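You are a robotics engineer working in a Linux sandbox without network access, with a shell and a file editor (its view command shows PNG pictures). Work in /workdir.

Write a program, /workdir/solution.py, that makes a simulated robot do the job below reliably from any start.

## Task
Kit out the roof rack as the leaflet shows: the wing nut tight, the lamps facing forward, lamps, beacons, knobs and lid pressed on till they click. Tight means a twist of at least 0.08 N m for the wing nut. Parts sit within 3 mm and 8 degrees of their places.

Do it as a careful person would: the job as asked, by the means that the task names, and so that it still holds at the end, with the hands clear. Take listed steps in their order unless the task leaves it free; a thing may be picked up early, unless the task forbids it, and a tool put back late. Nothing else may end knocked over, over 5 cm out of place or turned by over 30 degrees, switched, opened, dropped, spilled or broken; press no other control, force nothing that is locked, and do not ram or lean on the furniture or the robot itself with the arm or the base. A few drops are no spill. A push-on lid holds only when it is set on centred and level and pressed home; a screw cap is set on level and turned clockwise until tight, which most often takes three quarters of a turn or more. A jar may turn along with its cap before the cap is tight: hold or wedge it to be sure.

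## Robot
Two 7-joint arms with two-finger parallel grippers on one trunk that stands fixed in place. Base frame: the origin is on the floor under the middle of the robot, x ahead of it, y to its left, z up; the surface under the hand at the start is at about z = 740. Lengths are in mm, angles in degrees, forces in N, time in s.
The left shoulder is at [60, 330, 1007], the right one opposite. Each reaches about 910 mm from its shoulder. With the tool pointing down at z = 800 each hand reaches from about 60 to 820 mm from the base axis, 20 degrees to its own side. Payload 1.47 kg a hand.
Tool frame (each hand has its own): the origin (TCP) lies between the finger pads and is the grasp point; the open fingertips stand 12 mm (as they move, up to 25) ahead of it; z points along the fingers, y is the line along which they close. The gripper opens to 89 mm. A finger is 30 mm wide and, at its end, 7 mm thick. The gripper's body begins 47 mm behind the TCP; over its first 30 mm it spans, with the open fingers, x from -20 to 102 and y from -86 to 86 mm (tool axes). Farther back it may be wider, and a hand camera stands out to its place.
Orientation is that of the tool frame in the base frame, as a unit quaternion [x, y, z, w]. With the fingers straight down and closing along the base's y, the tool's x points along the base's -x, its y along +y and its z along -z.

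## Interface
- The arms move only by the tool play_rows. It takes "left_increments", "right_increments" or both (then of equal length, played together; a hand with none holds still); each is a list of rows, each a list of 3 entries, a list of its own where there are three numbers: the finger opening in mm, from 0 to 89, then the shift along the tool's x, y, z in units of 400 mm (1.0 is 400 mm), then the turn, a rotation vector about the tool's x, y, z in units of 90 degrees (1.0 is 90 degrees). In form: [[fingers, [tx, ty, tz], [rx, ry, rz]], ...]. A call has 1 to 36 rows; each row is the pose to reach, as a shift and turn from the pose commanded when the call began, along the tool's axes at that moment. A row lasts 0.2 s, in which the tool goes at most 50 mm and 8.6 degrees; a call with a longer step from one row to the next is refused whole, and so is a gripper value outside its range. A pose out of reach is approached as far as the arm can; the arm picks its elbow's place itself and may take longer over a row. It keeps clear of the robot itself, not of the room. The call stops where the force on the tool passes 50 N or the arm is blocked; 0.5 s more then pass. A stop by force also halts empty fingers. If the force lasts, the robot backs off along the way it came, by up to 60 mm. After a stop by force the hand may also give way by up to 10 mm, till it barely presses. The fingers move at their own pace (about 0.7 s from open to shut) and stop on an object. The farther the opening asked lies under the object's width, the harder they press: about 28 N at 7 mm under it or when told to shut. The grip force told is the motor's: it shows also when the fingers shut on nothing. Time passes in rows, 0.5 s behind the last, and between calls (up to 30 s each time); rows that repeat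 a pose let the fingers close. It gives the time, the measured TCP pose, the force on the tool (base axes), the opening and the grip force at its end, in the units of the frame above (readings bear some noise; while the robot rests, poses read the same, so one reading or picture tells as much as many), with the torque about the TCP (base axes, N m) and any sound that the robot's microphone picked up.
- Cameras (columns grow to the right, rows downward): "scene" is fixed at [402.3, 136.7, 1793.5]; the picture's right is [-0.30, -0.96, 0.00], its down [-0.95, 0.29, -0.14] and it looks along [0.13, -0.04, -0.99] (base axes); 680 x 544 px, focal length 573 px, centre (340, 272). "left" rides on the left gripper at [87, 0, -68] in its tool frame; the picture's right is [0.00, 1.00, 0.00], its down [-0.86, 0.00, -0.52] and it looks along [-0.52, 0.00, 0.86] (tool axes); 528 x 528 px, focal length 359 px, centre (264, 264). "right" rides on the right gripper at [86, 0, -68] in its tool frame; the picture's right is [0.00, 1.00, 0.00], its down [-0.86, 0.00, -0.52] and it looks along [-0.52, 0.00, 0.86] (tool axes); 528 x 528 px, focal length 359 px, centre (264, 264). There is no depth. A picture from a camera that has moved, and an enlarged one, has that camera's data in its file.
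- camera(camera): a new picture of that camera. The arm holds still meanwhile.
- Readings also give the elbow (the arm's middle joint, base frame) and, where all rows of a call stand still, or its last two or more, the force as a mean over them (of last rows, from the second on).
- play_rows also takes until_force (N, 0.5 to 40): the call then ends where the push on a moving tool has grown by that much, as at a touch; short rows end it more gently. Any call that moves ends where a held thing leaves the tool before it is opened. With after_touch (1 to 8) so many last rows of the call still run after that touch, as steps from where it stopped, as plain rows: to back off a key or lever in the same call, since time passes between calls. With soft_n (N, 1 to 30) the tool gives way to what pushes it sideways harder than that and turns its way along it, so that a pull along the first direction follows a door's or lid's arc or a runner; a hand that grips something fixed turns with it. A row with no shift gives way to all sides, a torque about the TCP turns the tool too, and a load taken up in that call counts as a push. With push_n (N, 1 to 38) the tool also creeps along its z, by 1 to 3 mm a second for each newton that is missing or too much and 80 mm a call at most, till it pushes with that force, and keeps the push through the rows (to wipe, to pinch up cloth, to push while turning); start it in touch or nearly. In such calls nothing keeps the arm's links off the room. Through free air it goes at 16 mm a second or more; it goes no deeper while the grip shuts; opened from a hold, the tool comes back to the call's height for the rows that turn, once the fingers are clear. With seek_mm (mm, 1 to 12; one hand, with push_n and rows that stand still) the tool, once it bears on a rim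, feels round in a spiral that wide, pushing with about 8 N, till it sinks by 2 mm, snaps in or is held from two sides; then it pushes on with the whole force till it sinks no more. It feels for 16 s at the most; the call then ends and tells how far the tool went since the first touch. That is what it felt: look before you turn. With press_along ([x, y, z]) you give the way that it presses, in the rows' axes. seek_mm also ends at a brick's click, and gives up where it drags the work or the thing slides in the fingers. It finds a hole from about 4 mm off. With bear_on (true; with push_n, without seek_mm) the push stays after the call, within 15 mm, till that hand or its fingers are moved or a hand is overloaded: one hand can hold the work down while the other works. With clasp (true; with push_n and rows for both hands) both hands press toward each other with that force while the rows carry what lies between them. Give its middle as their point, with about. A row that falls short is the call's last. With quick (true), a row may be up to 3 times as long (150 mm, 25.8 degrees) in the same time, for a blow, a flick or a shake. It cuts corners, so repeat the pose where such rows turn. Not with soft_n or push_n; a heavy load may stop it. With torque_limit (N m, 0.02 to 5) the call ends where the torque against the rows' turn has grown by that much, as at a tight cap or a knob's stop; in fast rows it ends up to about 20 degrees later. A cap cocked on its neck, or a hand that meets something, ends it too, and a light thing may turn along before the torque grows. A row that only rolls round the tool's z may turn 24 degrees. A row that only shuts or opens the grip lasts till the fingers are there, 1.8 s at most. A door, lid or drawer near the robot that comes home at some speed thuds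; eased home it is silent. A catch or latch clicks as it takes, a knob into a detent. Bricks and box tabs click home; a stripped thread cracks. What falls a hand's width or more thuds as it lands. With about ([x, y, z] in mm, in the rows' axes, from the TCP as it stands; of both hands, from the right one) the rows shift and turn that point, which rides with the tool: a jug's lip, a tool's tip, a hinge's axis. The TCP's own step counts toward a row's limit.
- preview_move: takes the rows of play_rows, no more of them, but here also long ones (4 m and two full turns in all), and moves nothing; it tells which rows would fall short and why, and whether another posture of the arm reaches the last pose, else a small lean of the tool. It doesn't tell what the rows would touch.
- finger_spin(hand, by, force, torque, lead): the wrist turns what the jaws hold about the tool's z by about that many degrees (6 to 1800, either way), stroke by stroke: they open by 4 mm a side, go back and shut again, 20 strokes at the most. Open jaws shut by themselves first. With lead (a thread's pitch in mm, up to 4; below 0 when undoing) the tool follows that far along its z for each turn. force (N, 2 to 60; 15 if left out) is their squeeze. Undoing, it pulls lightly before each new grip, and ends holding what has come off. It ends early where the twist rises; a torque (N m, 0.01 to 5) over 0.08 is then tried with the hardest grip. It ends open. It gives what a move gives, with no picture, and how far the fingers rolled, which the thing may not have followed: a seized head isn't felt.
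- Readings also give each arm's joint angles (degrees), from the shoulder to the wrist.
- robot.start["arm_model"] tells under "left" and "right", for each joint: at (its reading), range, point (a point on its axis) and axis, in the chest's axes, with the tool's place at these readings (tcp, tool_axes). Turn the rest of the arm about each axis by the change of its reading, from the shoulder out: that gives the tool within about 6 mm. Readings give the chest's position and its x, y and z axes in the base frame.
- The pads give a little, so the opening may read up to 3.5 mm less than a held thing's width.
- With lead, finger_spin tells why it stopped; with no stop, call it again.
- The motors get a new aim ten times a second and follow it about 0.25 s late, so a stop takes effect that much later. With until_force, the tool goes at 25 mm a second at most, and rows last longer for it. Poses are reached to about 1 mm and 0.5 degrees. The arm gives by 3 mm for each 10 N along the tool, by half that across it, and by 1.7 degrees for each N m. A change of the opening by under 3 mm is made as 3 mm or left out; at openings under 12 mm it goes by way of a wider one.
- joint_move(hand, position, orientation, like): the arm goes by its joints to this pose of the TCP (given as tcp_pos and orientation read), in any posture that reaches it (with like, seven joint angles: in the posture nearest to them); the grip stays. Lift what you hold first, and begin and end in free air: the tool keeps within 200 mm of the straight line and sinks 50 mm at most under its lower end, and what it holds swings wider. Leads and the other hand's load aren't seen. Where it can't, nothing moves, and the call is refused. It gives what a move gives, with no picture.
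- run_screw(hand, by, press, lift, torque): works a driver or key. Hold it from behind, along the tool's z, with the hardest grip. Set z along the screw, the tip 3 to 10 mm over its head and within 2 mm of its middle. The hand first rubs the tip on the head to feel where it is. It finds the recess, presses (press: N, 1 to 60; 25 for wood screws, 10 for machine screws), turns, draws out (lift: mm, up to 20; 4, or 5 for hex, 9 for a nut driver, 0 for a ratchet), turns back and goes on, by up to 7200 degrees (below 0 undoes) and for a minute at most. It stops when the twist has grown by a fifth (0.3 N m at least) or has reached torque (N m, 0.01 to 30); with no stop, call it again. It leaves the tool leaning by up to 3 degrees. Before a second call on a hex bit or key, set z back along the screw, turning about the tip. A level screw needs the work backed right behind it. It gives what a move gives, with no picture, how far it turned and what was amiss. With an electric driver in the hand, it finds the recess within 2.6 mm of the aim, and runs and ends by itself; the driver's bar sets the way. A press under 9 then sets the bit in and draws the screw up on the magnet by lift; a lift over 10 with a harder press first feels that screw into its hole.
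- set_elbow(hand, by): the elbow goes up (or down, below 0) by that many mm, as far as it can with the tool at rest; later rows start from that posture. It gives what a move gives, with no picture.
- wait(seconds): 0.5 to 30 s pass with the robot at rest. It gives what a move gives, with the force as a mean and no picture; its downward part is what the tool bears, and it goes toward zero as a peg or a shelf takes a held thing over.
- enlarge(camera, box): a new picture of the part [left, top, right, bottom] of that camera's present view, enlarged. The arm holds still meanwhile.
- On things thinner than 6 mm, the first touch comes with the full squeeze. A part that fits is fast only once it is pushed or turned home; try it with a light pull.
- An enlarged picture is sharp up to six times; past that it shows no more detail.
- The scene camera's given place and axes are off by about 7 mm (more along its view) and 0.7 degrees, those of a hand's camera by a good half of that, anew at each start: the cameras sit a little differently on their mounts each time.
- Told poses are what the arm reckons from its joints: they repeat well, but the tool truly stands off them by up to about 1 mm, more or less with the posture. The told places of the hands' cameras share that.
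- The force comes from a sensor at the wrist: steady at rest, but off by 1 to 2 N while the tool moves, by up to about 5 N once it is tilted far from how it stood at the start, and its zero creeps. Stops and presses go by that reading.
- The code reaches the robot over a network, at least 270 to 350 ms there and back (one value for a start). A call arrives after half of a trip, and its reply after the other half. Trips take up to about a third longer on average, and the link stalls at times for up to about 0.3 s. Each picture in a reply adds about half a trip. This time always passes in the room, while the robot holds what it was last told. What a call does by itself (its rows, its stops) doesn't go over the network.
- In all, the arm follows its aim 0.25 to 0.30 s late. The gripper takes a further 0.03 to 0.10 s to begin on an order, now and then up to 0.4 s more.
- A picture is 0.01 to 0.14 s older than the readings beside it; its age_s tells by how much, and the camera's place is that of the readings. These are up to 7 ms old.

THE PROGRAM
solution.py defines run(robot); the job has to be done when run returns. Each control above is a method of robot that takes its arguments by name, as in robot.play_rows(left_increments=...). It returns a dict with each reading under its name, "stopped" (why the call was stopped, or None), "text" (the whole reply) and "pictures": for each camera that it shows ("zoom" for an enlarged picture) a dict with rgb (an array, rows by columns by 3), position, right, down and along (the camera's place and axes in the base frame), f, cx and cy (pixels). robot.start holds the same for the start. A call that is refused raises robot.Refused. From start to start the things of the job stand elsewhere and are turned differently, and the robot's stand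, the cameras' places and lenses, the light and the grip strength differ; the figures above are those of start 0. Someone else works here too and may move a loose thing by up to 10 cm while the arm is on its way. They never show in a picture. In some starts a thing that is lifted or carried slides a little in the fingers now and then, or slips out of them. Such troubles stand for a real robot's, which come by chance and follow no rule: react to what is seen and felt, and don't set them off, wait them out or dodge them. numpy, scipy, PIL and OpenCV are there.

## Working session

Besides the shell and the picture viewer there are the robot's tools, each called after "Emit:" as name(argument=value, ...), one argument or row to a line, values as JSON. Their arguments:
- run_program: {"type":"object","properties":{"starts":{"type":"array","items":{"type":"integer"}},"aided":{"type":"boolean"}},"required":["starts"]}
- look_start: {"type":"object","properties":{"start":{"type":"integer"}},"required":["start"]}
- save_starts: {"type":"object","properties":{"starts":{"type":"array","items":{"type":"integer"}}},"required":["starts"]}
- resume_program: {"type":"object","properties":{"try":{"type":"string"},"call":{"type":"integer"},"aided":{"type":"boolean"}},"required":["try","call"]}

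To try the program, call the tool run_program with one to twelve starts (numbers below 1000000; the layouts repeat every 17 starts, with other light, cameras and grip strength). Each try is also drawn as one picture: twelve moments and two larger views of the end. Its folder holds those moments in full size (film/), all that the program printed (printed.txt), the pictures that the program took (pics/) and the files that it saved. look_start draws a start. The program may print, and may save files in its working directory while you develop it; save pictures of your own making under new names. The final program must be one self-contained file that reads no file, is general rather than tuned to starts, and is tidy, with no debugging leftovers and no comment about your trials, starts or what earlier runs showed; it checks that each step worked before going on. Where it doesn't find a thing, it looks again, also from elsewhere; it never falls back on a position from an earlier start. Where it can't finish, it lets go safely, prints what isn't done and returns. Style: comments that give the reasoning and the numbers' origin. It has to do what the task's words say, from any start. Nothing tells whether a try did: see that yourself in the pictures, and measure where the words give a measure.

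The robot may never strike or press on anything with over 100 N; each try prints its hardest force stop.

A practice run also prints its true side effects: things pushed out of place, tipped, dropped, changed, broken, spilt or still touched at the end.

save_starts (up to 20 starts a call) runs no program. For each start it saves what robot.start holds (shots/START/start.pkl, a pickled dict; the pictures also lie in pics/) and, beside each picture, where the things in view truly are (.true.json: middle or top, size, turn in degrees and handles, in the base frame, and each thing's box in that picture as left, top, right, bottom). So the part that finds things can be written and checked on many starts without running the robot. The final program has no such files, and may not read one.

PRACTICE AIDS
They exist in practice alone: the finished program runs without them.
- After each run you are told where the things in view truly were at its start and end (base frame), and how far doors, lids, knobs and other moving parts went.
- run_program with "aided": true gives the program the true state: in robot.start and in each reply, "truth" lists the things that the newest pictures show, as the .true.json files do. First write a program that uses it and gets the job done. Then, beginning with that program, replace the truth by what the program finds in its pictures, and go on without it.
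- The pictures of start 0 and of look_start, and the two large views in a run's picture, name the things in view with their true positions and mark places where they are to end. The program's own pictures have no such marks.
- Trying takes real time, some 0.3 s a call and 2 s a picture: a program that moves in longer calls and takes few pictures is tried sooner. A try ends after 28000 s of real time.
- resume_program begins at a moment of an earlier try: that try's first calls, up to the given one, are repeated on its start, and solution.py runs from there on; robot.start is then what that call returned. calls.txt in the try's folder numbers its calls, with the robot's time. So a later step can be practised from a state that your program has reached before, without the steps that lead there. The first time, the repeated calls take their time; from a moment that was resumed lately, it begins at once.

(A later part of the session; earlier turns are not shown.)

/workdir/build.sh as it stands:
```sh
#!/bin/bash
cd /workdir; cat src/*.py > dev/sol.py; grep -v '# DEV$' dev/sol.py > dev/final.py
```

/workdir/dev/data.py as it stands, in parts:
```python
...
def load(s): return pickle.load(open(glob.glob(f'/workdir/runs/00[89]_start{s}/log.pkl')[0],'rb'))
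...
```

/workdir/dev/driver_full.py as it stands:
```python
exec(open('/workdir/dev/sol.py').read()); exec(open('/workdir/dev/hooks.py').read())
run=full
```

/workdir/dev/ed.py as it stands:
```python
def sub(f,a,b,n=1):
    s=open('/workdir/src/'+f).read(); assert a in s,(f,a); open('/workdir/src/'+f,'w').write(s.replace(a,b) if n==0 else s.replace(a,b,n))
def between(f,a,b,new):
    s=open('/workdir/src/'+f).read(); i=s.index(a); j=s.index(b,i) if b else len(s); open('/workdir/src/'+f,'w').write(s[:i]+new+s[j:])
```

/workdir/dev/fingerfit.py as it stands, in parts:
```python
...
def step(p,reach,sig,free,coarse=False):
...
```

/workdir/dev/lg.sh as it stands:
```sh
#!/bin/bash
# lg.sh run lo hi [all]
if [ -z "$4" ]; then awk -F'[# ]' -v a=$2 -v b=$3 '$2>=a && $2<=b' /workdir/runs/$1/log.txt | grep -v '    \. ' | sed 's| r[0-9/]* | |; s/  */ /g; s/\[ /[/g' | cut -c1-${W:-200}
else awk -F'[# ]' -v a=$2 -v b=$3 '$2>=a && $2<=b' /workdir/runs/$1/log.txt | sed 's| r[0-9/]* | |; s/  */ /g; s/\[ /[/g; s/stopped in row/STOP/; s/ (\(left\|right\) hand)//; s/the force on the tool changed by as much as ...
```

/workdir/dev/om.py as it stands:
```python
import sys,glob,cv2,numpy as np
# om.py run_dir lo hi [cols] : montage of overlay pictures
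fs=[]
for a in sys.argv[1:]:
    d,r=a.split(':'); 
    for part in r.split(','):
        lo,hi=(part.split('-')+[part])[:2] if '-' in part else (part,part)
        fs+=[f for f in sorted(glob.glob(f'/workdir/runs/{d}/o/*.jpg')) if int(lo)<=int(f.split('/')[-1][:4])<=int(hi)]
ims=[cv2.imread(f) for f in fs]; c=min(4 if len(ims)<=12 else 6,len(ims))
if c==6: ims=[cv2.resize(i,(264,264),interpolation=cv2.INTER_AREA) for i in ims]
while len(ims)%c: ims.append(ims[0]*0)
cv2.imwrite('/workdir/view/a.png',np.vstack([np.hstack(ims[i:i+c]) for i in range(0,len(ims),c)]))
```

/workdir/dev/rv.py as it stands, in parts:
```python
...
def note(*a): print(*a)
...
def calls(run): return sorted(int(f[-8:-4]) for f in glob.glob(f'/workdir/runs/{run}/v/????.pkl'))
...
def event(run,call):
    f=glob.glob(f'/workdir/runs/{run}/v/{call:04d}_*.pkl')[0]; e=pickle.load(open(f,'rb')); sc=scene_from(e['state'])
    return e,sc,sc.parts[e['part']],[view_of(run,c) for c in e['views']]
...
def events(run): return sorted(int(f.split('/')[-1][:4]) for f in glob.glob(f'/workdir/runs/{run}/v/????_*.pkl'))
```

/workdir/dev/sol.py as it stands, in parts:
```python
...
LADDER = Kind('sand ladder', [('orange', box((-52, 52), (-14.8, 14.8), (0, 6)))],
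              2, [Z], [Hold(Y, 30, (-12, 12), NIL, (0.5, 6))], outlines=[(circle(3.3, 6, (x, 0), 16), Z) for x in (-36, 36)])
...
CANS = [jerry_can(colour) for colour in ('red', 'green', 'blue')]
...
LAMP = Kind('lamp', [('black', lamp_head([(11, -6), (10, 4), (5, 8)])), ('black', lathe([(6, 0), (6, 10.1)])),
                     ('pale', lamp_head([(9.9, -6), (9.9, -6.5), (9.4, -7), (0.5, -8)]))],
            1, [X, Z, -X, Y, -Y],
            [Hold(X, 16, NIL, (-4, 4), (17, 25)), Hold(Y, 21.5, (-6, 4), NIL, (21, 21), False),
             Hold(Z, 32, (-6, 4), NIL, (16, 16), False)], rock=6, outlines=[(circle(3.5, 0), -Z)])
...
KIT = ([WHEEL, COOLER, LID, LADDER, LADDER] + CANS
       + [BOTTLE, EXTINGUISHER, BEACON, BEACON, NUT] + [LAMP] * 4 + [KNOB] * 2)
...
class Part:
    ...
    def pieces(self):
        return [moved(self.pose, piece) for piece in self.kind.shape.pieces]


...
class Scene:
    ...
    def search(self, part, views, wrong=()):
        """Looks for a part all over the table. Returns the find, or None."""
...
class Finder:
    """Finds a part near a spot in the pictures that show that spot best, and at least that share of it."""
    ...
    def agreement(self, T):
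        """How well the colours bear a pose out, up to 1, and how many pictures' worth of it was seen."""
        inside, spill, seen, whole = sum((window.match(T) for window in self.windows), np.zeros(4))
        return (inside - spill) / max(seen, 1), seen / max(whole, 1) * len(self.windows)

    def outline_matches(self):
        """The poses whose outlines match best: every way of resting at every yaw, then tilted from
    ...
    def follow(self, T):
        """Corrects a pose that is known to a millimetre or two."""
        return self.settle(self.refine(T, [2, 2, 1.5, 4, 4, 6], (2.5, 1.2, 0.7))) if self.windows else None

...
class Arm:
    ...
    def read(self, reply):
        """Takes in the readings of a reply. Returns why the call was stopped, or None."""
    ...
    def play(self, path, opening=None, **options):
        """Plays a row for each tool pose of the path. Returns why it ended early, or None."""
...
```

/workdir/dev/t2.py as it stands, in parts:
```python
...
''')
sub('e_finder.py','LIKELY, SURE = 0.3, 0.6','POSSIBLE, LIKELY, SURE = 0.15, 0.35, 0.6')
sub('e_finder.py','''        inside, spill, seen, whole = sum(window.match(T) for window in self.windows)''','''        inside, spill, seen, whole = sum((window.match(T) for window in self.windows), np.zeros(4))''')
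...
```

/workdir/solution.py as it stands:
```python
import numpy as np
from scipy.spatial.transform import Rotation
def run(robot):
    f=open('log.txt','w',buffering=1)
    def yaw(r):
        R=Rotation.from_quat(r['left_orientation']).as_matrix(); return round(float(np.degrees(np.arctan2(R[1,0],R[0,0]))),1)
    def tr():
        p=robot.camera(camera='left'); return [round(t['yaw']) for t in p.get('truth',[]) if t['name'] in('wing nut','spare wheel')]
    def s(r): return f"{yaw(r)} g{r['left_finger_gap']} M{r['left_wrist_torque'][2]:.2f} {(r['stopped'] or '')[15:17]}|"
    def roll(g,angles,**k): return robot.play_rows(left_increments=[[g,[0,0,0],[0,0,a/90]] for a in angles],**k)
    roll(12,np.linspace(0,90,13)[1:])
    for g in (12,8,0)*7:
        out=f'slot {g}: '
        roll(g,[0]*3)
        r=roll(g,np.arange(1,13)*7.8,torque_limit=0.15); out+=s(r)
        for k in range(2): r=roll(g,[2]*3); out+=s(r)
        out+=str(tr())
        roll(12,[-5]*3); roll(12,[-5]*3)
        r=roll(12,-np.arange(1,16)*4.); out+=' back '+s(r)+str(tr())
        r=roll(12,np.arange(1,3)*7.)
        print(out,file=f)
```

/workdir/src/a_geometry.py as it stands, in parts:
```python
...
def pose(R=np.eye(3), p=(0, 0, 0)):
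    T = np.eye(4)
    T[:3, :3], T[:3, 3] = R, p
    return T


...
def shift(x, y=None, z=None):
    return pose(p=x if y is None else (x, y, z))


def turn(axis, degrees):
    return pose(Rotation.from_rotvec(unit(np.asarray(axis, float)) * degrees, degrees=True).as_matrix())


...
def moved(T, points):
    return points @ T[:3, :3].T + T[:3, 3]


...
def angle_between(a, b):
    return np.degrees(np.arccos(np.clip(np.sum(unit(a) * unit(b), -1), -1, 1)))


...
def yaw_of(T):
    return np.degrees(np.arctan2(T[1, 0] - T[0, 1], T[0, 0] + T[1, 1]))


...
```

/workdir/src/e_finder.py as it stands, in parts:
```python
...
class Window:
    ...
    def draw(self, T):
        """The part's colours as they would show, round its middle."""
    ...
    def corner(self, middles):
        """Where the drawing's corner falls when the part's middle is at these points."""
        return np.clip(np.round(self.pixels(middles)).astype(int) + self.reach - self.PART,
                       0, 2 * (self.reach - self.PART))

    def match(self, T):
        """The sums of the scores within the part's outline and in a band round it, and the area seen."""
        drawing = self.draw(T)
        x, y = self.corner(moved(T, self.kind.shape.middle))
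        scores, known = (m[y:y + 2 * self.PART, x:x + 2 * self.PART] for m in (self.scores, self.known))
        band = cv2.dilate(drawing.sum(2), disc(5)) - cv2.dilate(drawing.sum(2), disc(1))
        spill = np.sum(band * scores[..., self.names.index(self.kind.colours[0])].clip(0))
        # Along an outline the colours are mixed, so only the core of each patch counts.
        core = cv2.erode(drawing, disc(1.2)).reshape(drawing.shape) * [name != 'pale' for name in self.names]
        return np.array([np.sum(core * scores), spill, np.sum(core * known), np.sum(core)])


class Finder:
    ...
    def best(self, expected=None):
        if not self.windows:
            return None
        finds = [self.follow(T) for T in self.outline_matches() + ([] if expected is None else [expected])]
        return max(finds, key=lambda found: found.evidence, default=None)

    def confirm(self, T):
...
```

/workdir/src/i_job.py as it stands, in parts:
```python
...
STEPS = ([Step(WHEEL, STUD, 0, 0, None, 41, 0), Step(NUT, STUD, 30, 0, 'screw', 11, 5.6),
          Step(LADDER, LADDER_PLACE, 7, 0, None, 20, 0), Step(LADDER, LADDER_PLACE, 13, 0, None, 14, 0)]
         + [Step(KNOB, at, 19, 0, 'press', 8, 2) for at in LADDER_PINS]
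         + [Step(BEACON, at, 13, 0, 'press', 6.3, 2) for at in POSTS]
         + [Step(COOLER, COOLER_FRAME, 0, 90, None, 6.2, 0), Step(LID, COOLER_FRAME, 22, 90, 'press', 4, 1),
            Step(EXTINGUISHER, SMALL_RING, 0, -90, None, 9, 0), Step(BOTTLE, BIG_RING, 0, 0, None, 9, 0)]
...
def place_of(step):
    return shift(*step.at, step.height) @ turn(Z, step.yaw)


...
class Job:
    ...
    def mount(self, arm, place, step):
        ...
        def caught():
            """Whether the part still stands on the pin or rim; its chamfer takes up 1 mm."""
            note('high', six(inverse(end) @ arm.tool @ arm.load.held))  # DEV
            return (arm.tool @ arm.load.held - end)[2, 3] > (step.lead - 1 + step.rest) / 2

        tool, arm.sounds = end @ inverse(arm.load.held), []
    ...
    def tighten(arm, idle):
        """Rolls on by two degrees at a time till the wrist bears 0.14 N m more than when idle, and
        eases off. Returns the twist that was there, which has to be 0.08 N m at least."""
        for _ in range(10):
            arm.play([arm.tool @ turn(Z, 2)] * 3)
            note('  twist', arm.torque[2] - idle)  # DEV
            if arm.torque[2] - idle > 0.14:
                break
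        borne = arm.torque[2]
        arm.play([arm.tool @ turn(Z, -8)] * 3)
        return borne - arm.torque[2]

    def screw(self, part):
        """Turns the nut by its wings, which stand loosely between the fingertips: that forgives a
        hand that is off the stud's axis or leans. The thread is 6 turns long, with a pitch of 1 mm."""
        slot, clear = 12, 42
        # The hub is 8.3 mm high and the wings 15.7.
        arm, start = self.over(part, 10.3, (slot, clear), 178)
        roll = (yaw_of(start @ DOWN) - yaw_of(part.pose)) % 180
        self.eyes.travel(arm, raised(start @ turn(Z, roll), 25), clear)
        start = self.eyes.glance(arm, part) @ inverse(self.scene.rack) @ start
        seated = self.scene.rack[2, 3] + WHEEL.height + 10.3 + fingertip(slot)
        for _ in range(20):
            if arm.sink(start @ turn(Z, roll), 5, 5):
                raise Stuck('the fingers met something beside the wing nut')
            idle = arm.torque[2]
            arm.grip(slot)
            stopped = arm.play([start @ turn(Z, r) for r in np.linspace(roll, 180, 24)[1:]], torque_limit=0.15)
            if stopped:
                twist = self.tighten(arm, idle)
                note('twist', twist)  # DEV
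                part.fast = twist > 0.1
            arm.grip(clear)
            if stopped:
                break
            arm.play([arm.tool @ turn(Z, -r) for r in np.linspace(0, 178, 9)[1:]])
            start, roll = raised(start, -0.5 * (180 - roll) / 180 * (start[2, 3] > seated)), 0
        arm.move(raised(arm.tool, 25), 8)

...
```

```bash
cd /workdir; cp dev/driver_full.py solution.py; W=185 dev/lg.sh 023_start125 495 530 a | grep -v "glance\|high" | sed -n 1,22p; grep "red can" runs/023_start125/log.txt | sed 's| r[0-9/]* | |; s/  */ /g' | cut -c1-200;  W=185 dev/lg.sh 023_start125 776 792 a | uniq
```

```text
#495 t1063 look cooler [493, 495] [543.7 -6.78 782.25] tilt 0.0 yaw 68 c0.94 e0.89 ('model cooler', [-0.3, 0.2, 0.2], 0, -112.0)
#495 t1063 home? cooler [-0.74 0.1 -0.66 0. -0. -0.01]
#495 t1063 === STEP 9 lid
#496 t1068 . r [580.6 -344.5 858.4] tilt [-0.1 0.3] gap 88.4 0.1 F [-0.4 0.4 -0.4] M [-0.06, -0.09, 0.0] 
#499 t1073 . r [532.2 -363. 854. ] tilt [14.7 -0.5] gap 88.4 0.1 F [0.3 -0.1 -0.5] M [0.0, -0.02, 0.0] 
#500 t1073 look lid [498, 500] [561.97 -345.46 753.5 ] tilt 0.6 yaw 134 c0.93 e0.85 ('cooler lid', [-1.0, 0.5, -1.5], 0, -47.0)
#500 t1073 home? lid [-309.16 -141.08 -43.56 0.58 0.21 65.11]
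#500 t1073 move lid right 7.47 55 True [562.17 -345.34 776. 66.62 -166.59 0.15] [544.06 -6.13 819.56 -33.6 -176.84 -0. ]
#501 t1077 . r [562.6 -345.2 801.6] tilt [-0.3 -0.4] gap 88.4 0.0 F [-0.1 0.1 -0.9] M [-0.02, -0.05, 0.0] 
#502 t1077 hover lid [502] [563. -345.16 753.79] tilt 0.8 yaw 134 c0.97 e0.90 [1.03 0.3 0.29 -0.12 0.15 -0.09] ('cooler lid', [0.0, 0.8, -1.2], 0, -47.0)
#503 t1079 . r [563.3 -344.6 791.8] tilt [-0.3 -0.4] gap 61.5 0.1 F [-0.2 0. -0.7] M [-0.01, -0.07, 0.0] 
#504 t1081 . r [562.7 -345.6 776. ] tilt [-0.9 -0.2] gap 61.5 0.1 F [0. -0.3 -0.9] M [0.03, -0.04, -0.01] 
#505 t1083 . r [562.5 -345.6 776.1] tilt [-0.9 -0.2] gap 55.2 27.2 F [0. 0.1 -0.5] M [-0.03, -0.04, 0.0] 
#506 t1084 . r [563.8 -345. 792.3] tilt [-0.7 -0.3] gap 55.2 27.2 F [-0.3 -0.2 -1.1] M [0.01, -0.07, -0.01] 
#507 t1092 . r [544.9 -38.2 852.4] tilt [0.1 -0.3] gap 54.8 27.5 F [-0.3 0.1 -0.9] M [-0.03, -0.09, -0.01] 
#508 t1094 . r [543.3 -6.1 834.4] tilt [-0.2 0. ] gap 46.8 0.3 F [-0.2 -0.2 -0.9] M [0.01, -0.07, 0.0] STOP 4: the held thing left the tool 
#508 t1094 TROUBLE the lid slipped out of the fingers
#509 t1096 . r [543.8 -6.3 865.2] tilt [-0.1 -0.1] gap 47.2 0.1 F [-0.3 -0.5 -0.7] M [0.06, -0.07, 0.0] 
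#510 t1099 . r [454.7 35.6 1020.3] tilt [12.5 8.5] gap 88.4 0.1 F [-0.1 0.2 -0.8] M [-0.03, -0.07, -0.01] 
#512 t1105 . r [517.6 -122.3 1010.8] tilt [23.8 15.6] gap 88.4 0.0 F [-0.1 0.1 -0.1] M [-0.01, -0.05, -0.01] 
#514 t1108 . r [531.7 -36.3 900.2] tilt [12.1 8.4] gap 88.4 0.1 F [0. -0.2 -0.2] M [0.01, -0.04, -0.01] 
#517 t1114 . r [559.5 5.2 904. ] tilt [-0.2 -0.2] gap 88.4 0.1 F [-0.1 -0.6 -0.8] M [0.07, -0.03, -0.01] 
#46 t98 survey [('wheel', 0.97), ('cooler', 0.95), ('lid', 0.97), ('sand ladder', 0.95), ('sand ladder', 0.98), ('red can', 0.69), ('green can', 0.83), ('blue can', 0.84), ('gas bottle', 0.96), ('exti
#618 t1371 === STEP 12 red can
#624 t1386 look red can [621, 624] [ 628.86 -394.9 762.48] tilt 0.4 yaw -179 c0.85 e0.66 ('model jerry can', [-1.1, 0.1, -0.5], 0, 0.0)
#624 t1386 home? red can [338.58 276.01 -30.28 -0.42 0.2 -67.92]
#624 t1386 move red can right 5.22 17.0 True [ 628.88 -395.05 781.23 -179.56 -0.9 0.1 ] [ 496.19 21.48 811.51 -148.8 -101.29 -0. ]
#626 t1393 hover red can [626] [ 628.93 -394.19 762.5 ] tilt 0.1 yaw -179 c0.77 e0.64 [ 0.06 0.71 0.02 -0.32 -0.12 -0.04] ('model jerry can', [-1.1, 0.8, -0.5], 0, 0.0)
#632 t1405 held red can [632] [496.67 21.86 812.75] tilt 0.7 yaw -112 c0.62 e0.69 [-0.36 -0. 0. 0.08 0.39 -0.08] ('model jerry can', [-0.3, -0.1, -1.2], 0, 68.0)
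#636 t1412 mounted red can False
#643 t1423 look red can [641, 643] [497.76 21.15 792.27] tilt 0.0 yaw -112 c0.81 e0.57 ('model jerry can', [-0.2, 0.1, 0.3], 0, 68.0)
#643 t1423 home? red can [-0.55 0.78 -0.49 -0. 0. -0.55]
#945 t2062 inspect red can [941, 945] [497.57 21.65 792.4 ] tilt 0.0 yaw -112 c0.78 e0.62 [ 0.85 -0.32 -0.36 0. 0. -0.13] ('model jerry can', [-0.4, 0.6, 0.4], 0, 68.0)
#776 t1709 slid? (0.21, 0.66) (0.2, 0.71)
#776 t1709 held lamp [776] [447.19 7.38 818.39] tilt 0.9 yaw -21 c0.21 e0.66 [0.33 -0.15 -0.49 0.1 -0.88 -0.05] ('model jerry can', [-31.8, 32.4, 26.4], 0, -112.0)
#777 t1709 glance 777 [-0.57 -0.14 -0.25 -0.03 0. -0.14] 0.69 642.0
#778 t1712 . l [445.5 5.9 835.8] tilt [0.3 0.8] gap 15.5 21.7 F [0. -0.1 0.2] M [0.01, -0.02, 0.02] 
#779 t1714 . l [446.2 7. 830.4] tilt [0.3 0.8] gap 15.5 20.4 F [0.1 -0.2 0.1] M [0.03, -0.01, 0.0] 
#780 t1715 . l [446. 5.9 828. ] tilt [0.3 0.8] gap 15.5 20.5 F [-0.1 -0.3 0.1] M [0.05, -0.03, 0.0] STOP 4: touch 
#780 t1715 high [0.38 -0.39 6.95 -0.05 0.09 -0.19]
#781 t1717 . l [446. 5.7 827.9] tilt [0.8 0.5] gap 15.5 21.1 F [-0.3 0.4 5.5] M [0.06, 0.0, 0.02] 
#781 t1717 high [0.79 -0.62 6.85 -0.12 -0.42 0.06]
#782 t1719 . l [446. 5.8 827.9] tilt [0.7 0.4] gap 15.5 20.8 F [-1.8 0.2 11.3] M [0.1, 0.05, 0.02] 
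#782 t1719 high [0.78 -0.64 6.84 -0.28 -0.45 0.06]
#783 t1719 slid? (0.09, 0.47) (0.16, 0.69)
#783 t1719 held lamp [783] [446.36 7.31 808.88] tilt 3.7 yaw -22 c0.16 e0.69 [0.09 -0.23 -3.73 -0.4 -3.45 0.1 ] ('model jerry can', [-32.6, 32.3, 16.9], 0, -112.0)
#783 t1719 high [0.66 -1.38 10.76 -3.65 -0.84 -0. ]
#784 t1726 . l [446.4 10.2 821.5] tilt [0.9 0.2] gap 15.5 21.2 F [-0.1 0. 2.7] M [0.04, 0.02, 0.0] STOP 2: it sank and bears again, or is held from two sides the left tool went since th
#784 t1726 high [-0.47 2.54 4.23 -3.85 -1.04 0.02]
#784 t1726 TROUBLE the lamp did not find its place
#785 t1728 . l [446.6 10. 865.5] tilt [0.8 0.1] gap 15.5 20.8 F [0. -0.1 0.2] M [0.03, -0.02, 0.01] 
#786 t1734 . l [598.9 106. 829.1] tilt [0.1 -0.1] gap 15.5 20.7 F [0.1 -0.3 0.3] M [0.05, -0.01, 0.01] 
#787 t1740 . l [599.1 106.5 786.2] tilt [0.1 -0.1] gap 15.5 20.3 F [0.1 -0.1 0.2] M [0.03, 0.02, 0.02] STOP 24: touch 
#788 t1741 . l [599.1 106.5 786.2] tilt [0.1 -0.1] gap 22.9 0.1 F [0.1 -0.2 0.3] M [0.02, -0.01, 0.02] 
#789 t1743 . l [598.5 106.7 818. ] tilt [0.1 -0.1] gap 22.9 0.2 F [0.1 -0.4 -0.1] M [0.06, -0.01, 0.02] 
#790 t1744 . l [599.1 105.8 848.6] tilt [0.1 -0.1] gap 22.9 0.0 F [-0.2 -0.3 0.1] M [0.03, -0.04, 0.01] 
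#791 t1746 . l [572. 105.8 855.5] tilt [13.8 -5.4] gap 88.4 0.1 F [0. 0. 0.5] M [0.0, -0.01, 0.01] 
#792 t1746 glance 792 [0.15 0.23 -0.26 0. -0. 0.04] 0.81 250.5
```

```bash
cd /workdir/dev; export OMP_NUM_THREADS=1 OPENBLAS_NUM_THREADS=1; python om.py 023_start125:620-644 023_start125:770-784; ls ../runs/023_start125/o | awk -F_ '$1>=620 && $1<=644 || $1>=770 && $1<=784' | tr '\n' ' '
```

```text
0621_look.jpg 0624_look.jpg 0626_hover.jpg 0632_held.jpg 0641_look.jpg 0643_look.jpg 0770_hover.jpg 0776_held.jpg 0783_held.jpg 
```

View /workdir/view/a.png

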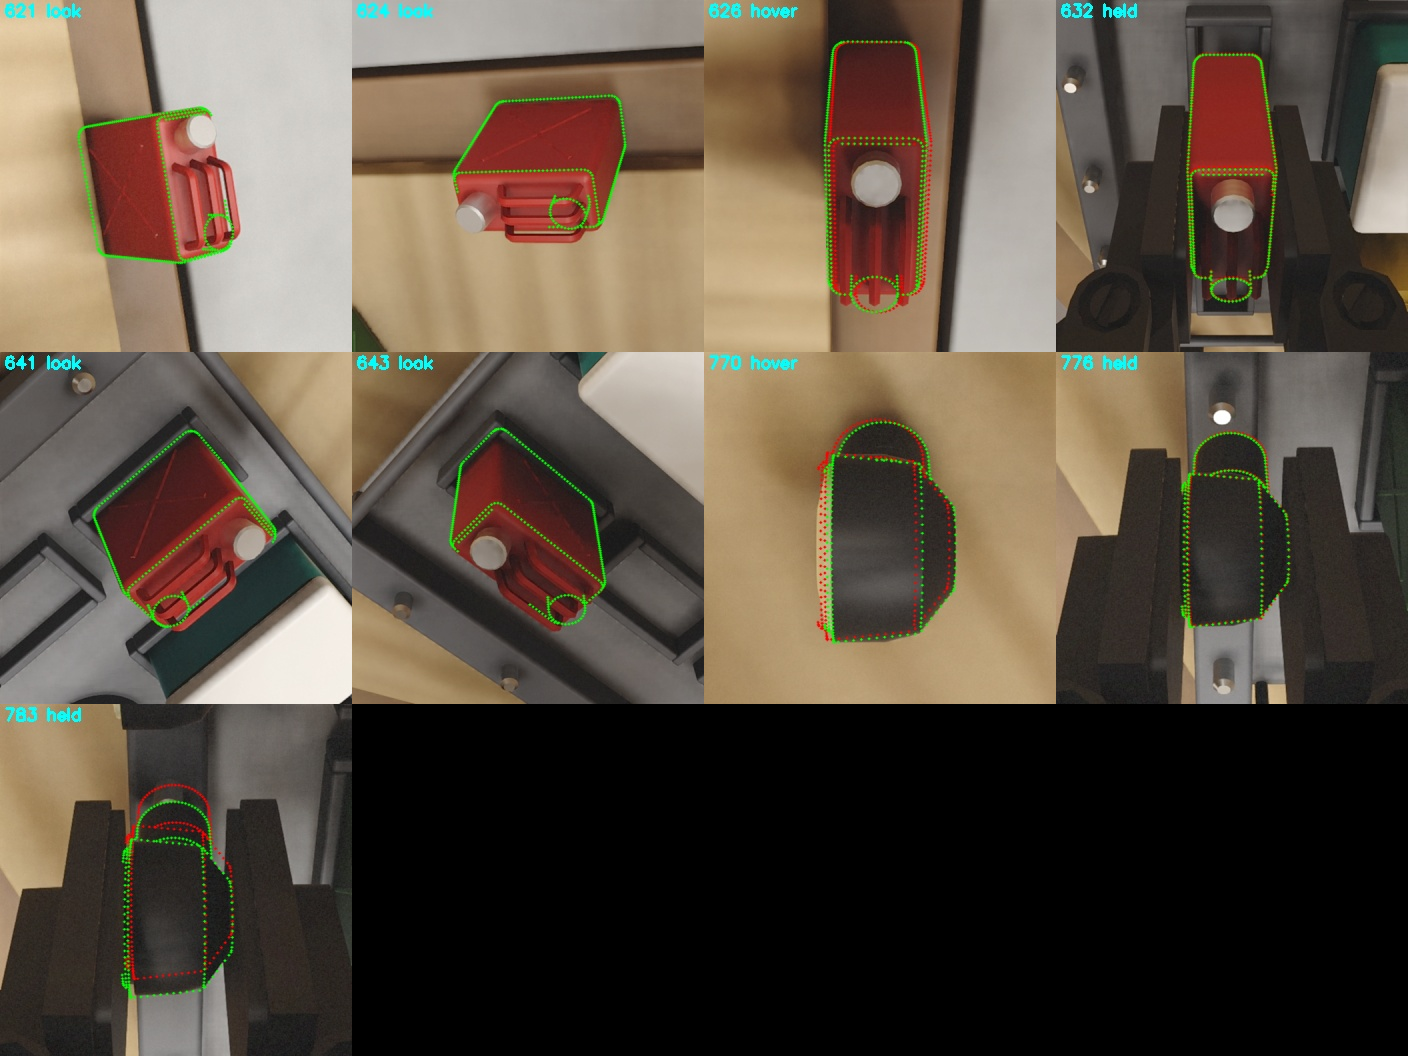

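```bash
cd /workdir/dev; export OMP_NUM_THREADS=1 OPENBLAS_NUM_THREADS=1; cat > cand.py <<'E'
from rv import *
for a in sys.argv[1:]:
    run,c=a.split(':'); e,sc,part,V=event(run,int(c)); F=Finder(sc,part,V,part.middle,least=0); print(a)
    for T in F.outline_matches()+[part.pose,part.pose@turn(Z,180)]:
        f=F.follow(T); print(f'  yaw {yaw_of(T):.0f} tilt {angle_between(T[:3,2],Z):.0f} c0 {F.agreement(T)[0]:.2f}-> {moved(f.pose,part.kind.shape.middle).round(1)} yaw {yaw_of(f.pose):.0f} tilt {angle_between(f.pose[:3,2],Z):.0f} c{f.colour:.2f} e{f.edges:.2f} ev{f.evidence:.0f}')
E
python cand.py 023_start125:624 023_start125:643; grep -h "look .* can\|look ext" ../runs/023_*/log.txt | sed 's| r[0-9/]* | |; s/  */ /g' | awk '{print $1,$4,$5, $(NF-12),$(NF-11),$(NF-10),$(NF-9),$(NF-8),$(NF-7),$NF}' | head -50
```

```text
023_start125:624
  yaw 3 tilt 0 c0 0.96-> [ 628.9 -394.9  762.6] yaw 2 tilt 0 c0.86 e0.54 ev400
  yaw 3 tilt 90 c0 0.70-> [ 623.1 -394.6  764.1] yaw -1 tilt 89 c0.54 e0.46 ev268
  yaw -169 tilt 112 c0 0.83-> [ 631.8 -394.3  761.4] yaw -176 tilt 108 c0.44 e0.32 ev250
  yaw -165 tilt 90 c0 0.72-> [ 633.8 -392.5  765.6] yaw -160 tilt 90 c0.33 e0.29 ev185
  yaw 180 tilt 15 c0 0.85-> [ 626.8 -395.1  765.3] yaw -180 tilt 0 c0.45 e0.32 ev253
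  yaw 180 tilt 0 c0 0.85-> [ 628.9 -394.9  762.5] yaw -179 tilt 0 c0.85 e0.66 ev417
  yaw -159 tilt 76 c0 0.74-> [ 625.5 -395.3  762.6] yaw -161 tilt 75 c0.41 e0.34 ev228
  yaw -165 tilt 90 c0 0.65-> [ 627.8 -394.9  765.9] yaw -160 tilt 90 c0.27 e0.24 ev156
  yaw 0 tilt 0 c0 0.80-> [ 628.7 -395.7  767. ] yaw 0 tilt 0 c0.69 e0.45 ev342
  yaw -180 tilt 0 c0 0.63-> [ 628.7 -395.6  766.8] yaw -179 tilt 0 c0.62 e0.46 ev307
023_start125:643
  yaw -33 tilt 90 c0 0.66-> [497.4  16.6 789.7] yaw -40 tilt 84 c0.41 e0.37 ev216
  yaw 147 tilt 95 c0 0.62-> [497.1  23.7 797.3] yaw 155 tilt 94 c0.27 e0.25 ev145
  yaw 150 tilt 90 c0 0.63-> [494.8  24.1 796.2] yaw 150 tilt 90 c0.25 e0.24 ev133
  yaw 66 tilt 95 c0 0.80-> [495.3  16.1 791.2] yaw 66 tilt 90 c0.57 e0.42 ev286
  yaw 60 tilt 90 c0 0.81-> [493.4  16.6 792.4] yaw 59 tilt 89 c0.57 e0.44 ev285
  yaw 157 tilt 88 c0 0.64-> [496.3  18.8 792.7] yaw 147 tilt 87 c0.37 e0.33 ev201
  yaw 180 tilt 90 c0 0.60-> [496.5  19.1 794. ] yaw 173 tilt 95 c0.27 e0.27 ev141
  yaw -38 tilt 118 c0 0.69-> [500.2  19.7 788.4] yaw -25 tilt 116 c0.36 e0.32 ev189
  yaw -30 tilt 90 c0 0.64-> [498.9  20.1 792.9] yaw -24 tilt 85 c0.37 e0.35 ev190
  yaw -111 tilt 0 c0 0.85-> [497.8  21.1 792.3] yaw -112 tilt 0 c0.81 e0.57 ev364
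  yaw 69 tilt 0 c0 0.92-> [497.5  21.  790.3] yaw 69 tilt 0 c0.82 e0.55 ev372
#481 extinguisher [479, 0.0 yaw -165 c0.95 e0.79 ('model -164.0)
#500 extinguisher [498, 0.0 yaw -87 c0.79 e0.74 ('model -90.0)
#531 red can 0.0 yaw -55 c0.99 e0.68 ('model -55.0)
#550 red can 0.0 yaw -90 c0.80 e0.58 ('model -90.0)
#555 green can 0.0 yaw -13 c0.78 e0.72 ('model -13.0)
#574 green can 1.5 yaw -90 c0.80 e0.62 ('model -90.0)
#579 blue can 0.0 yaw -107 c0.94 e0.71 ('model -107.0)
#598 blue can 0.4 yaw -90 c0.83 e0.62 ('model -90.0)
#647 lamp [645, 0.0 yaw 0 c0.98 e0.76 ('model -90.0)
#695 lamp [693, 0.0 yaw -0 c0.95 e0.69 ('model -90.0)
#215 extinguisher [213, 0.0 yaw 113 c0.93 e0.79 ('model 113.0)
#510 extinguisher [508, 0.0 yaw 113 c0.96 e0.78 ('model 113.0)
#530 extinguisher [528, 0.0 yaw -90 c0.81 e0.75 ('model -90.0)
#561 red can 0.0 yaw -5 c0.99 e0.70 ('model -5.0)
#580 red can 0.0 yaw -90 c0.91 e0.64 ('model -90.0)
#585 green can 0.0 yaw 149 c0.60 e0.75 ('model 149.0)
#604 green can 1.3 yaw -88 c0.78 e0.67 ('model -90.0)
#609 blue can 0.0 yaw 158 c0.82 e0.79 ('model 158.0)
#628 blue can 0.0 yaw -91 c0.87 e0.65 ('model -90.0)
#797 lamp [795, 0.0 yaw 0 c0.95 e0.67 ('model -90.0)
#802 lamp [800, 92.8 yaw -169 c0.91 e0.68 ('model -90.0)
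#863 lamp [861, 0.0 yaw 0 c0.99 e0.70 ('model -90.0)
#502 extinguisher [500, 0.0 yaw -134 c0.96 e0.81 ('model -135.0)
#521 extinguisher [519, 0.0 yaw -90 c0.81 e0.77 ('model -90.0)
#550 red can 90.0 yaw -155 c0.99 e0.75 ('model -155.0)
#567 red can 90.0 yaw 90 c0.98 e0.71 ('model 90.0)
#586 red can 0.0 yaw 180 c0.97 e0.67 ('model -180.0)
#605 red can 0.0 yaw -91 c0.95 e0.61 ('model -90.0)
#610 green can 0.0 yaw -71 c0.93 e0.72 ('model -71.0)
#628 green can 0.0 yaw 0 c0.76 e0.75 ('model 0.0)
#647 green can 1.1 yaw 90 c0.78 e0.64 ('model -90.0)
#668 green can 0.0 yaw 90 c0.88 e0.61 ('model 90.0)
#688 green can 0.0 yaw -91 c0.89 e0.72 ('model -90.0)
#694 blue can 0.5 yaw 46 c0.81 e0.79 ('model 47.0)
#714 blue can 0.0 yaw -88 c0.88 e0.62 ('model -90.0)
#782 lamp [780, 0.0 yaw 0 c0.99 e0.78 ('model -90.0)
#831 lamp [829, 0.0 yaw 0 c0.99 e0.75 ('model -90.0)
#534 extinguisher [532, 76.6 yaw -171 c0.98 e0.80 ('model -178.0)
#552 extinguisher [550, 90.0 yaw -0 c0.98 e0.77 ('model 90.0)
#571 extinguisher [568, 0.0 yaw 180 c0.96 e0.77 ('model 180.0)
#593 extinguisher [591, 0.0 yaw -112 c0.63 e0.74 ('model -112.0)
#624 red can 0.4 yaw -179 c0.85 e0.66 ('model 0.0)
#643 red can 0.0 yaw -112 c0.81 e0.57 ('model 68.0)
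#648 green can 0.0 yaw 108 c0.91 e0.72 ('model 108.0)
#667 green can 1.2 yaw -112 c0.88 e0.64 ('model -112.0)
#672 blue can 0.0 yaw 174 c0.88 e0.74 ('model 173.0)
#691 blue can 0.0 yaw -111 c0.87 e0.56 ('model -112.0)
#743 lamp [738, 0.0 yaw -21 c0.97 e0.73 ('model 68.0)
#822 lamp [820, 0.0 yaw -22 c0.98 e0.73 ('model -112.0)
```

```bash
cd /workdir/dev; export OMP_NUM_THREADS=1 OPENBLAS_NUM_THREADS=1; cat > /tmp/e3.py <<'E'
import sys; sys.path.insert(0,'/workdir/dev')
from ed import *
sub('e_finder.py','''    def match(self, T):
        """The sums of the scores within the part's outline and in a band round it, and the area seen."""
        drawing = self.draw(T)
        x, y = self.corner(moved(T, self.kind.shape.middle))
        scores, known = (m[y:y + 2 * self.PART, x:x + 2 * self.PART] for m in (self.scores, self.known))
''','''    def laid_over(self, T):
        """The drawing, the scores under it, and where these are known."""
        x, y = self.corner(moved(T, self.kind.shape.middle))
        return self.draw(T), *(m[y:y + 2 * self.PART, x:x + 2 * self.PART] for m in (self.scores, self.known))

    def paleness(self, T):
        """The sum of the scores of the part's pale pieces."""
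        drawing, scores, _ = self.laid_over(T)
        return np.sum((drawing * scores)[..., self.names.index('pale')])

    def match(self, T):
        """The sums of the scores within the part's outline and in a band round it, and the area seen."""
        drawing, scores, known = self.laid_over(T)
''')
sub('e_finder.py','''        return max(finds, key=lambda found: found.evidence, default=None)
''','''        found = max(finds, key=lambda found: found.evidence, default=None)
        if found and self.kind in CANS:
            # A can has much the same edges either way round; its cap tells which it is.
            as_found, reversed_ = (sum(w.paleness(found.pose @ turn(Z, yaw)) for w in self.windows) for yaw in (0, 180))
            if reversed_ > as_found:
                return self.follow(found.pose @ turn(Z, 180))
        return found
''')
sub('i_job.py',"slot, clear = 12, 42","slot, clear = 9, 42")
sub('i_job.py','''        """Rolls on by two degrees at a time till the wrist bears 0.14 N m more than when idle, and
        eases off. Returns the twist that was there, which has to be 0.08 N m at least."""
        for _ in range(10):
            arm.play([arm.tool @ turn(Z, 2)] * 3)
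            note('  twist', arm.torque[2] - idle)  # DEV
            if arm.torque[2] - idle > 0.14:
                break
        borne = arm.torque[2]
        arm.play([arm.tool @ turn(Z, -8)] * 3)
''','''        """Rolls on by small steps till the wrist bears 0.18 N m more than when idle, and eases off.
        Returns the twist that was there. The task asks for 0.08 N m; the loose rack stays put to 0.3."""
        for _ in range(20):
            arm.play([arm.tool @ turn(Z, 1.2)] * 3)
            note('  twist', arm.torque[2] - idle)  # DEV
            if arm.torque[2] - idle > 0.18:
                break
        borne = arm.torque[2]
        arm.play([arm.tool @ turn(Z, -7)] * 3)
''')
sub('i_job.py',"part.fast = twist > 0.1\n","part.fast = twist > 0.12\n")
E
python /tmp/e3.py; ../build.sh; cat > canflip.py <<'E'
from rv import *
for run in sorted(r.split('/')[-1] for r in glob.glob('/workdir/runs/02[23]_*')):
    out=[]
    for c in events(run):
        e=pickle.load(open(glob.glob(f'/workdir/runs/{run}/v/{c:04d}_*.pkl')[0],'rb'))
        if e['tag']=='look' and KIT[e['part']] in CANS and e['found']:
            e,sc,part,V=event(run,c); T=e['found'][0]; F=Finder(sc,part,V,moved(T,part.kind.shape.middle),least=0)
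            t=min(V[-1].truth,key=lambda t:np.linalg.norm(moved(T,part.kind.shape.middle)-t.get('centre',[0,0,0])))
            out.append(f"{c}{part.kind.name[0]}{'' if abs((yaw_of(T)-t['yaw']+180)%360-180)<20 else '*'}:"+'/'.join(f"{sum(w.paleness(T@turn(Z,y)) for w in F.windows):.0f}" for y in (0,180)))
    print(run,*out)
E
python canflip.py
```

```text
022_start11
022_start12
022_start3
022_start4 458g*:-0/-8 476g*:1/-11 494g:7/-30 512g:12/-36
023_start120 531r:9/-39 550r:8/-42 555g:-1/-34 574g:15/-19 579b:1/-32 598b:-2/-37
023_start121 561r:5/-41 580r:16/-32 585g:24/-30 604g:16/-38 609b:18/-34 628b:-2/-40
023_start124 550r:6/-14 567r:11/-8 586r:18/-39 605r:15/-37 610g:22/-40 628g:19/-37 647g*:-19/20 668g:21/-29 688g:16/-35 694b:23/-32 714b:9/-39
023_start125 624r*:-39/-2 643r*:-32/-5 648g:13/-43 667g:13/-39 672b:19/-40 691b:16/-38
```

```bash
cd /workdir; cat > dev/summ.py <<'E'
import sys,re,glob
for run in sorted(sum([glob.glob('/workdir/runs/'+a+'*') for a in sys.argv[1:]],[])):
    try: L=open(run+'/log.txt').read().split('\n')
    except FileNotFoundError: continue
    out=[]; cur=None; seen=set()
    for l in L:
        m=re.match(r'#(\d+) t(\d+) \S+ (.*)',l)
        if not m: continue
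        c,t,r=int(m[1]),int(m[2]),m[3].strip()
        if r.startswith('=== STEP'): cur=[r.split()[2]+r.split()[-1][:3]+':']; out.append(cur); continue
        if cur is None: cur=['pre:']; out.append(cur)
        nums=[float(x) for x in re.findall(r'-?\d+\.?\d*',r)]
        if r.startswith('move'): cur.append('M' if ' True ' in r else 'm'); cur.append(str(round(float(re.search(r'(left|right) (\S+)',r)[2]))) if float(re.search(r'(left|right) (\S+)',r)[2])>45 else '')
        elif r.startswith('high') and c not in seen: seen.add(c); cur.append(f'({nums[2]:.0f})')
        elif r.startswith('pressed'): cur.append('P' if 'True' in r else f'p#{c}')
        elif r.startswith('mounted') and 'True' in r: cur.append('C')
        elif r.startswith('TROUBLE'): cur.append(f'<#{c} {r[8:48]}>')
        elif r.startswith(('cornered','UNWIND','gone','free','rack again')): cur.append(f'<#{c} {r[:14].strip()}>')
        elif r.startswith('twist') and not m[3].startswith(' '): cur.append(f'T{nums[0]}')
        elif r.startswith('look') and 'none' in r: cur.append(f'?{c}')
        elif r.startswith('=== END'): cur.append(f' END{nums[0]:.0f} t{t}')
    print(run.split('/')[-1],' '.join(''.join(o) for o in out))
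E
python dev/summ.py 023; grep -h inspect runs/023_*/log.txt | sed 's/.*inspect //; s/\[[0-9, ]*\] \[[^]]*\]//; s/  */ /g; s/(.*//' | awk '{for(i=1;i<=NF;i++) if($i~/^c-?[0-9]/){c=substr($i,2); e=substr($(i+1),2); k=$1; if(!(k in C)||c<C[k])C[k]=c; if(!(k in E)||e<E[k])E[k]=e}} END{for(k in C) printf "%s c%s e%s; ",k,C[k],E[k]}'
```

```text
023_start120 pre: 0whe:M(-0) 1nut:mM(5)T0.22 2lad:M(0) 3lad:M(11)(1) 4kno:M(2)P 5kno:M(7)(3)P 6bea:mM(3)P 7bea:<#369 UNWIND [ 127.>mM(5)(1)P 8coo:M(-0) 9lid:M(0)P 10ext:M(-0) 11bot:M(-0) 12can:M(-1) 13can:M(-1) 14can:M(-0) 15lam:mM(5)(2)P 16lam:mM(3)P 17lam:mM(2)P 18lam:mmM(2)P END19 t1640
023_start121 pre: 0whe:M<#60 gone knob [720>(-0) 1nut:mM(11)(10)(5)T0.14<#202 gone extinguis> 2lad:M(10)(1) 3lad:M(1) 4kno:M(2)P 5kno:M(8)(3)P 6bea:mM(6)(2)P 7bea:mM(7)(2)P 8coo:M(-0) 9lid:mM(1)P 10ext:M(7)(-1) 11bot:M(-0) 12can:M(-0) 13can:M(-1) 14can:M(-1) 15lam:mM(5)(0)P 16lam:mM(2)P 17lam:mmM(2)P 18lam:mmM(2)P END19 t1914
023_start124 pre: 0whe:M(31)(19) 1nut:mmM(5)T0.21 2lad:M(10)(1) 3lad:M(1) 4kno:M(2)P 5kno:M(3)P 6bea:m55mM(1)P 7bea:mM(5)(0)C 8coo:M(-1) 9lid:M(1)P 10ext:M(-1) 11bot:M(-1) 12can:<#550 cornered><#550 free red can (>mM(-0) 13can:mM(-1)M(-0)M(2) 14can:M(-1) 15lam:m<#721 the lamp is no longer where it was>mM(6)(2)P 16lam:mM(2)P 17lam:mmM(6)(2)P 18lam:mM(2)P END19 t2096
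023_start125 pre: 0whe:M(-1) 1nut:mmM(6)T0.14<#223 the rack is no longer where it was><#229 rack again [55><#231 gone gas bottl> 2lad:M(1) 3lad:M(1) 4kno:M(6)(1)P 5kno:M(2)P 6bea:mM(4)(1)P 7bea:mM(6)(1)P 8coo:M(-1) 9lid:M<#508 the lid slipped out of the fingers>P 10ext:m54mM(8)(5)(-1) 11bot:M(-1) 12can:M(-1) 13can:M(-1) 14can:M(-1) 15lam:mM(2)P<#738 UNWIND [-59.5> 16lam:mM(7)(7)(7)(11)(4)<#784 the lamp did not find its place>M(2)P 17lam:mmM(1)P 18lam:mM(6)(2)P END19 t2069
extinguisher c0.74 e0.63; red c0.78 e0.62; lid c0.91 e0.68; wing c0.70 e0.72; knob c0.56 e0.63; lamp c0.90 e0.57; beacon c0.44 e0.76; blue c0.88 e0.61; green c0.66 e0.52; gas c0.74 e0.76; 
```

```bash
cd /workdir/dev; export OMP_NUM_THREADS=1 OPENBLAS_NUM_THREADS=1; python - <<'E'
import sys; sys.path.insert(0,'/workdir/dev')
from ed import *
sub('i_job.py',"> (step.lead - 1 + step.rest) / 2\n","> min((step.lead - 1 + step.rest) / 2, step.rest + 5)\n")
E
../build.sh; cat > verify.py <<'E'
from rv import *
NAMES={'wheel':'spare wheel','knob':'ladder knob','cooler':'model cooler','lid':'cooler lid','extinguisher':'model fire extinguisher','gas bottle':'model gas bottle','lamp':'spot lamp'}
for run in sorted(r.split('/')[-1] for a in sys.argv[1:] for r in glob.glob(f'/workdir/runs/{a}*')):
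    cs=calls(run); T=[]
    for c in cs[-4:]: T+=pickle.load(open(f'/workdir/runs/{run}/v/{c:04d}.pkl','rb'))['truth']
    rk=[t for t in T if t['name']=='roof rack'][-1]; yaw=rk['yaw']+90
    wh=[t for t in T if t['name']=='spare wheel'][-1]
    rack=shift(*wh['centre'][:2],wh['centre'][2]-15)@turn(Z,yaw)@shift(-58,-27,0); out=[]; worst=0
    for k,s in enumerate(STEPS):
        n=NAMES.get(s.kind.name,'model jerry can' if s.kind in CANS else s.kind.name); g=moved(rack@place_of(s),s.kind.shape.middle)
        c=[t for t in T if t['name']==n]
        if not c: out.append(f'{k} unseen'); continue
        t=min(c,key=lambda t:np.linalg.norm(t['centre']-g)); d=t['centre']-g
        want=yaw+s.yaw+(-90 if s.kind in(LAMP,LADDER) else 0); per=360/s.kind.fold if s.kind.fold else None
        dy=(t['yaw']-want+per/2)%per-per/2 if per else 0
        if np.abs(d).max()>1.9 or abs(dy)>2.5 or t['tilt']>2: out.append(f"{k} {s.kind.name} {d.round(1)} yaw {dy:.0f} tilt {t['tilt']}")
    print(run,'rack yaw',yaw,out)
E
python verify.py 023
```

```text
Traceback (most recent call last):
  File "/workdir/dev/verify.py", line 6, in <module>
    rk=[t for t in T if t['name']=='roof rack'][-1]; yaw=rk['yaw']+90
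       ~~~~~~~~~~~~~~~~~~~~~~~~~~~~~~~~~~~~~~~~^^^^
IndexError: list index out of range
```

```bash
cd /workdir/dev; export OMP_NUM_THREADS=1 OPENBLAS_NUM_THREADS=1; python - <<'E'
s=open('verify.py').read()
s=s.replace("""    for c in cs[-4:]: T+=""","""    for c in cs[-24:]: T+=""")
s=s.replace("""    rk=[t for t in T if t['name']=='roof rack'][-1]; yaw=rk['yaw']+90
""","""    T=T[::-1]; bs=[t for t in T if t['name']=='beacon'][:2]; d=np.subtract(*sorted([b['centre'] for b in bs],key=lambda c:-c[1])); yaw=round(np.degrees(np.arctan2(-d[0],d[1])),1)
    last=[]
    for c in cs[::-1][:24]:
        tt=pickle.load(open(f'/workdir/runs/{run}/v/{c:04d}.pkl','rb'))['truth']
        last+=[t for t in tt if sum(u['name']==t['name'] for u in last)<{'spot lamp':4,'model jerry can':3,'beacon':2,'ladder knob':2,'sand ladder':2}.get(t['name'],1) and not any(u['name']==t['name'] and np.linalg.norm(np.subtract(u['centre'],t['centre']))<3 for u in last)]
    T=last
""")
open('verify.py','w').write(s)
E
python verify.py 023;  python - <<'E'
import pickle,glob
f=sorted(glob.glob('/workdir/runs/023_start120/v/????.pkl'))[-1]; print([t['name'] for t in pickle.load(open(f,'rb'))['truth']])
E
```

```text
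023_start120 rack yaw -0.0 ['4 knob [0. 0. 2.] yaw 0 tilt 0', '5 knob [0. 0. 2.] yaw 0 tilt 0', '15 lamp [  0. -77.   1.] yaw 1 tilt 0', '16 lamp [  0. -39.   1.] yaw 1 tilt 0', '18 lamp [-1.  1. 23.] yaw 0 tilt 1']
023_start121 rack yaw -0.0 ['4 knob [0. 0. 2.] yaw 0 tilt 0', '5 knob [0. 0. 2.] yaw 0 tilt 0', '17 lamp [ 0. 37.  1.] yaw 1 tilt 0', '18 lamp [ 0. 75.  1.] yaw 1 tilt 0']
023_start124 rack yaw -0.4 ['4 knob [ 0.6 -0.3  2. ] yaw 0 tilt 0', '5 knob [0.6 0.2 2. ] yaw 0 tilt 0', '15 lamp [  0.8 -76.3   1. ] yaw 0 tilt 0', '16 lamp [  1.1 -38.3   1. ] yaw 0 tilt 0', '18 lamp [ 1.6 37.7  1. ] yaw 0 tilt 0']
023_start125 rack yaw -21.6 ['1 wing nut [1.  0.  0.1] yaw 5 tilt 0', '4 knob [0.2 0.4 2. ] yaw 0 tilt 0', '5 knob [0.3 0.9 2. ] yaw 0 tilt 0', '12 red can [ 1.4  0.6 -0.4] yaw 180 tilt 0', '15 lamp [-27.1 -70.4   1. ] yaw -0 tilt 0', '16 lamp [-13.1 -35.    1. ] yaw -0 tilt 0', '18 lamp [14.9 35.6  1. ] yaw -0 tilt 0']
['model jerry can', 'model jerry can', 'model jerry can', 'model cooler', 'model gas bottle', 'model fire extinguisher', 'spare wheel', 'sand ladder', 'sand ladder', 'cooler lid', 'wing nut', 'ladder knob', 'ladder knob', 'beacon', 'beacon', 'spot lamp']
```

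```bash
cd /workdir && ls && wc -l src/*.py dev/final.py && cat solution.py && cat build.sh
```

```text
build.sh
dev
pics
runs
shots
solution.py
src
start0
view
   195 src/a_geometry.py
   201 src/b_models.py
   175 src/c_vision.py
   285 src/d_scene.py
   216 src/e_finder.py
   311 src/f_arm.py
   227 src/g_planner.py
   224 src/h_eyes.py
   401 src/i_job.py
  2202 dev/final.py
  4437 total
exec(open('/workdir/dev/sol.py').read()); exec(open('/workdir/dev/hooks.py').read())
run=full
#!/bin/bash
cd /workdir; cat src/*.py > dev/sol.py; grep -v '# DEV$' dev/sol.py > dev/final.py
```

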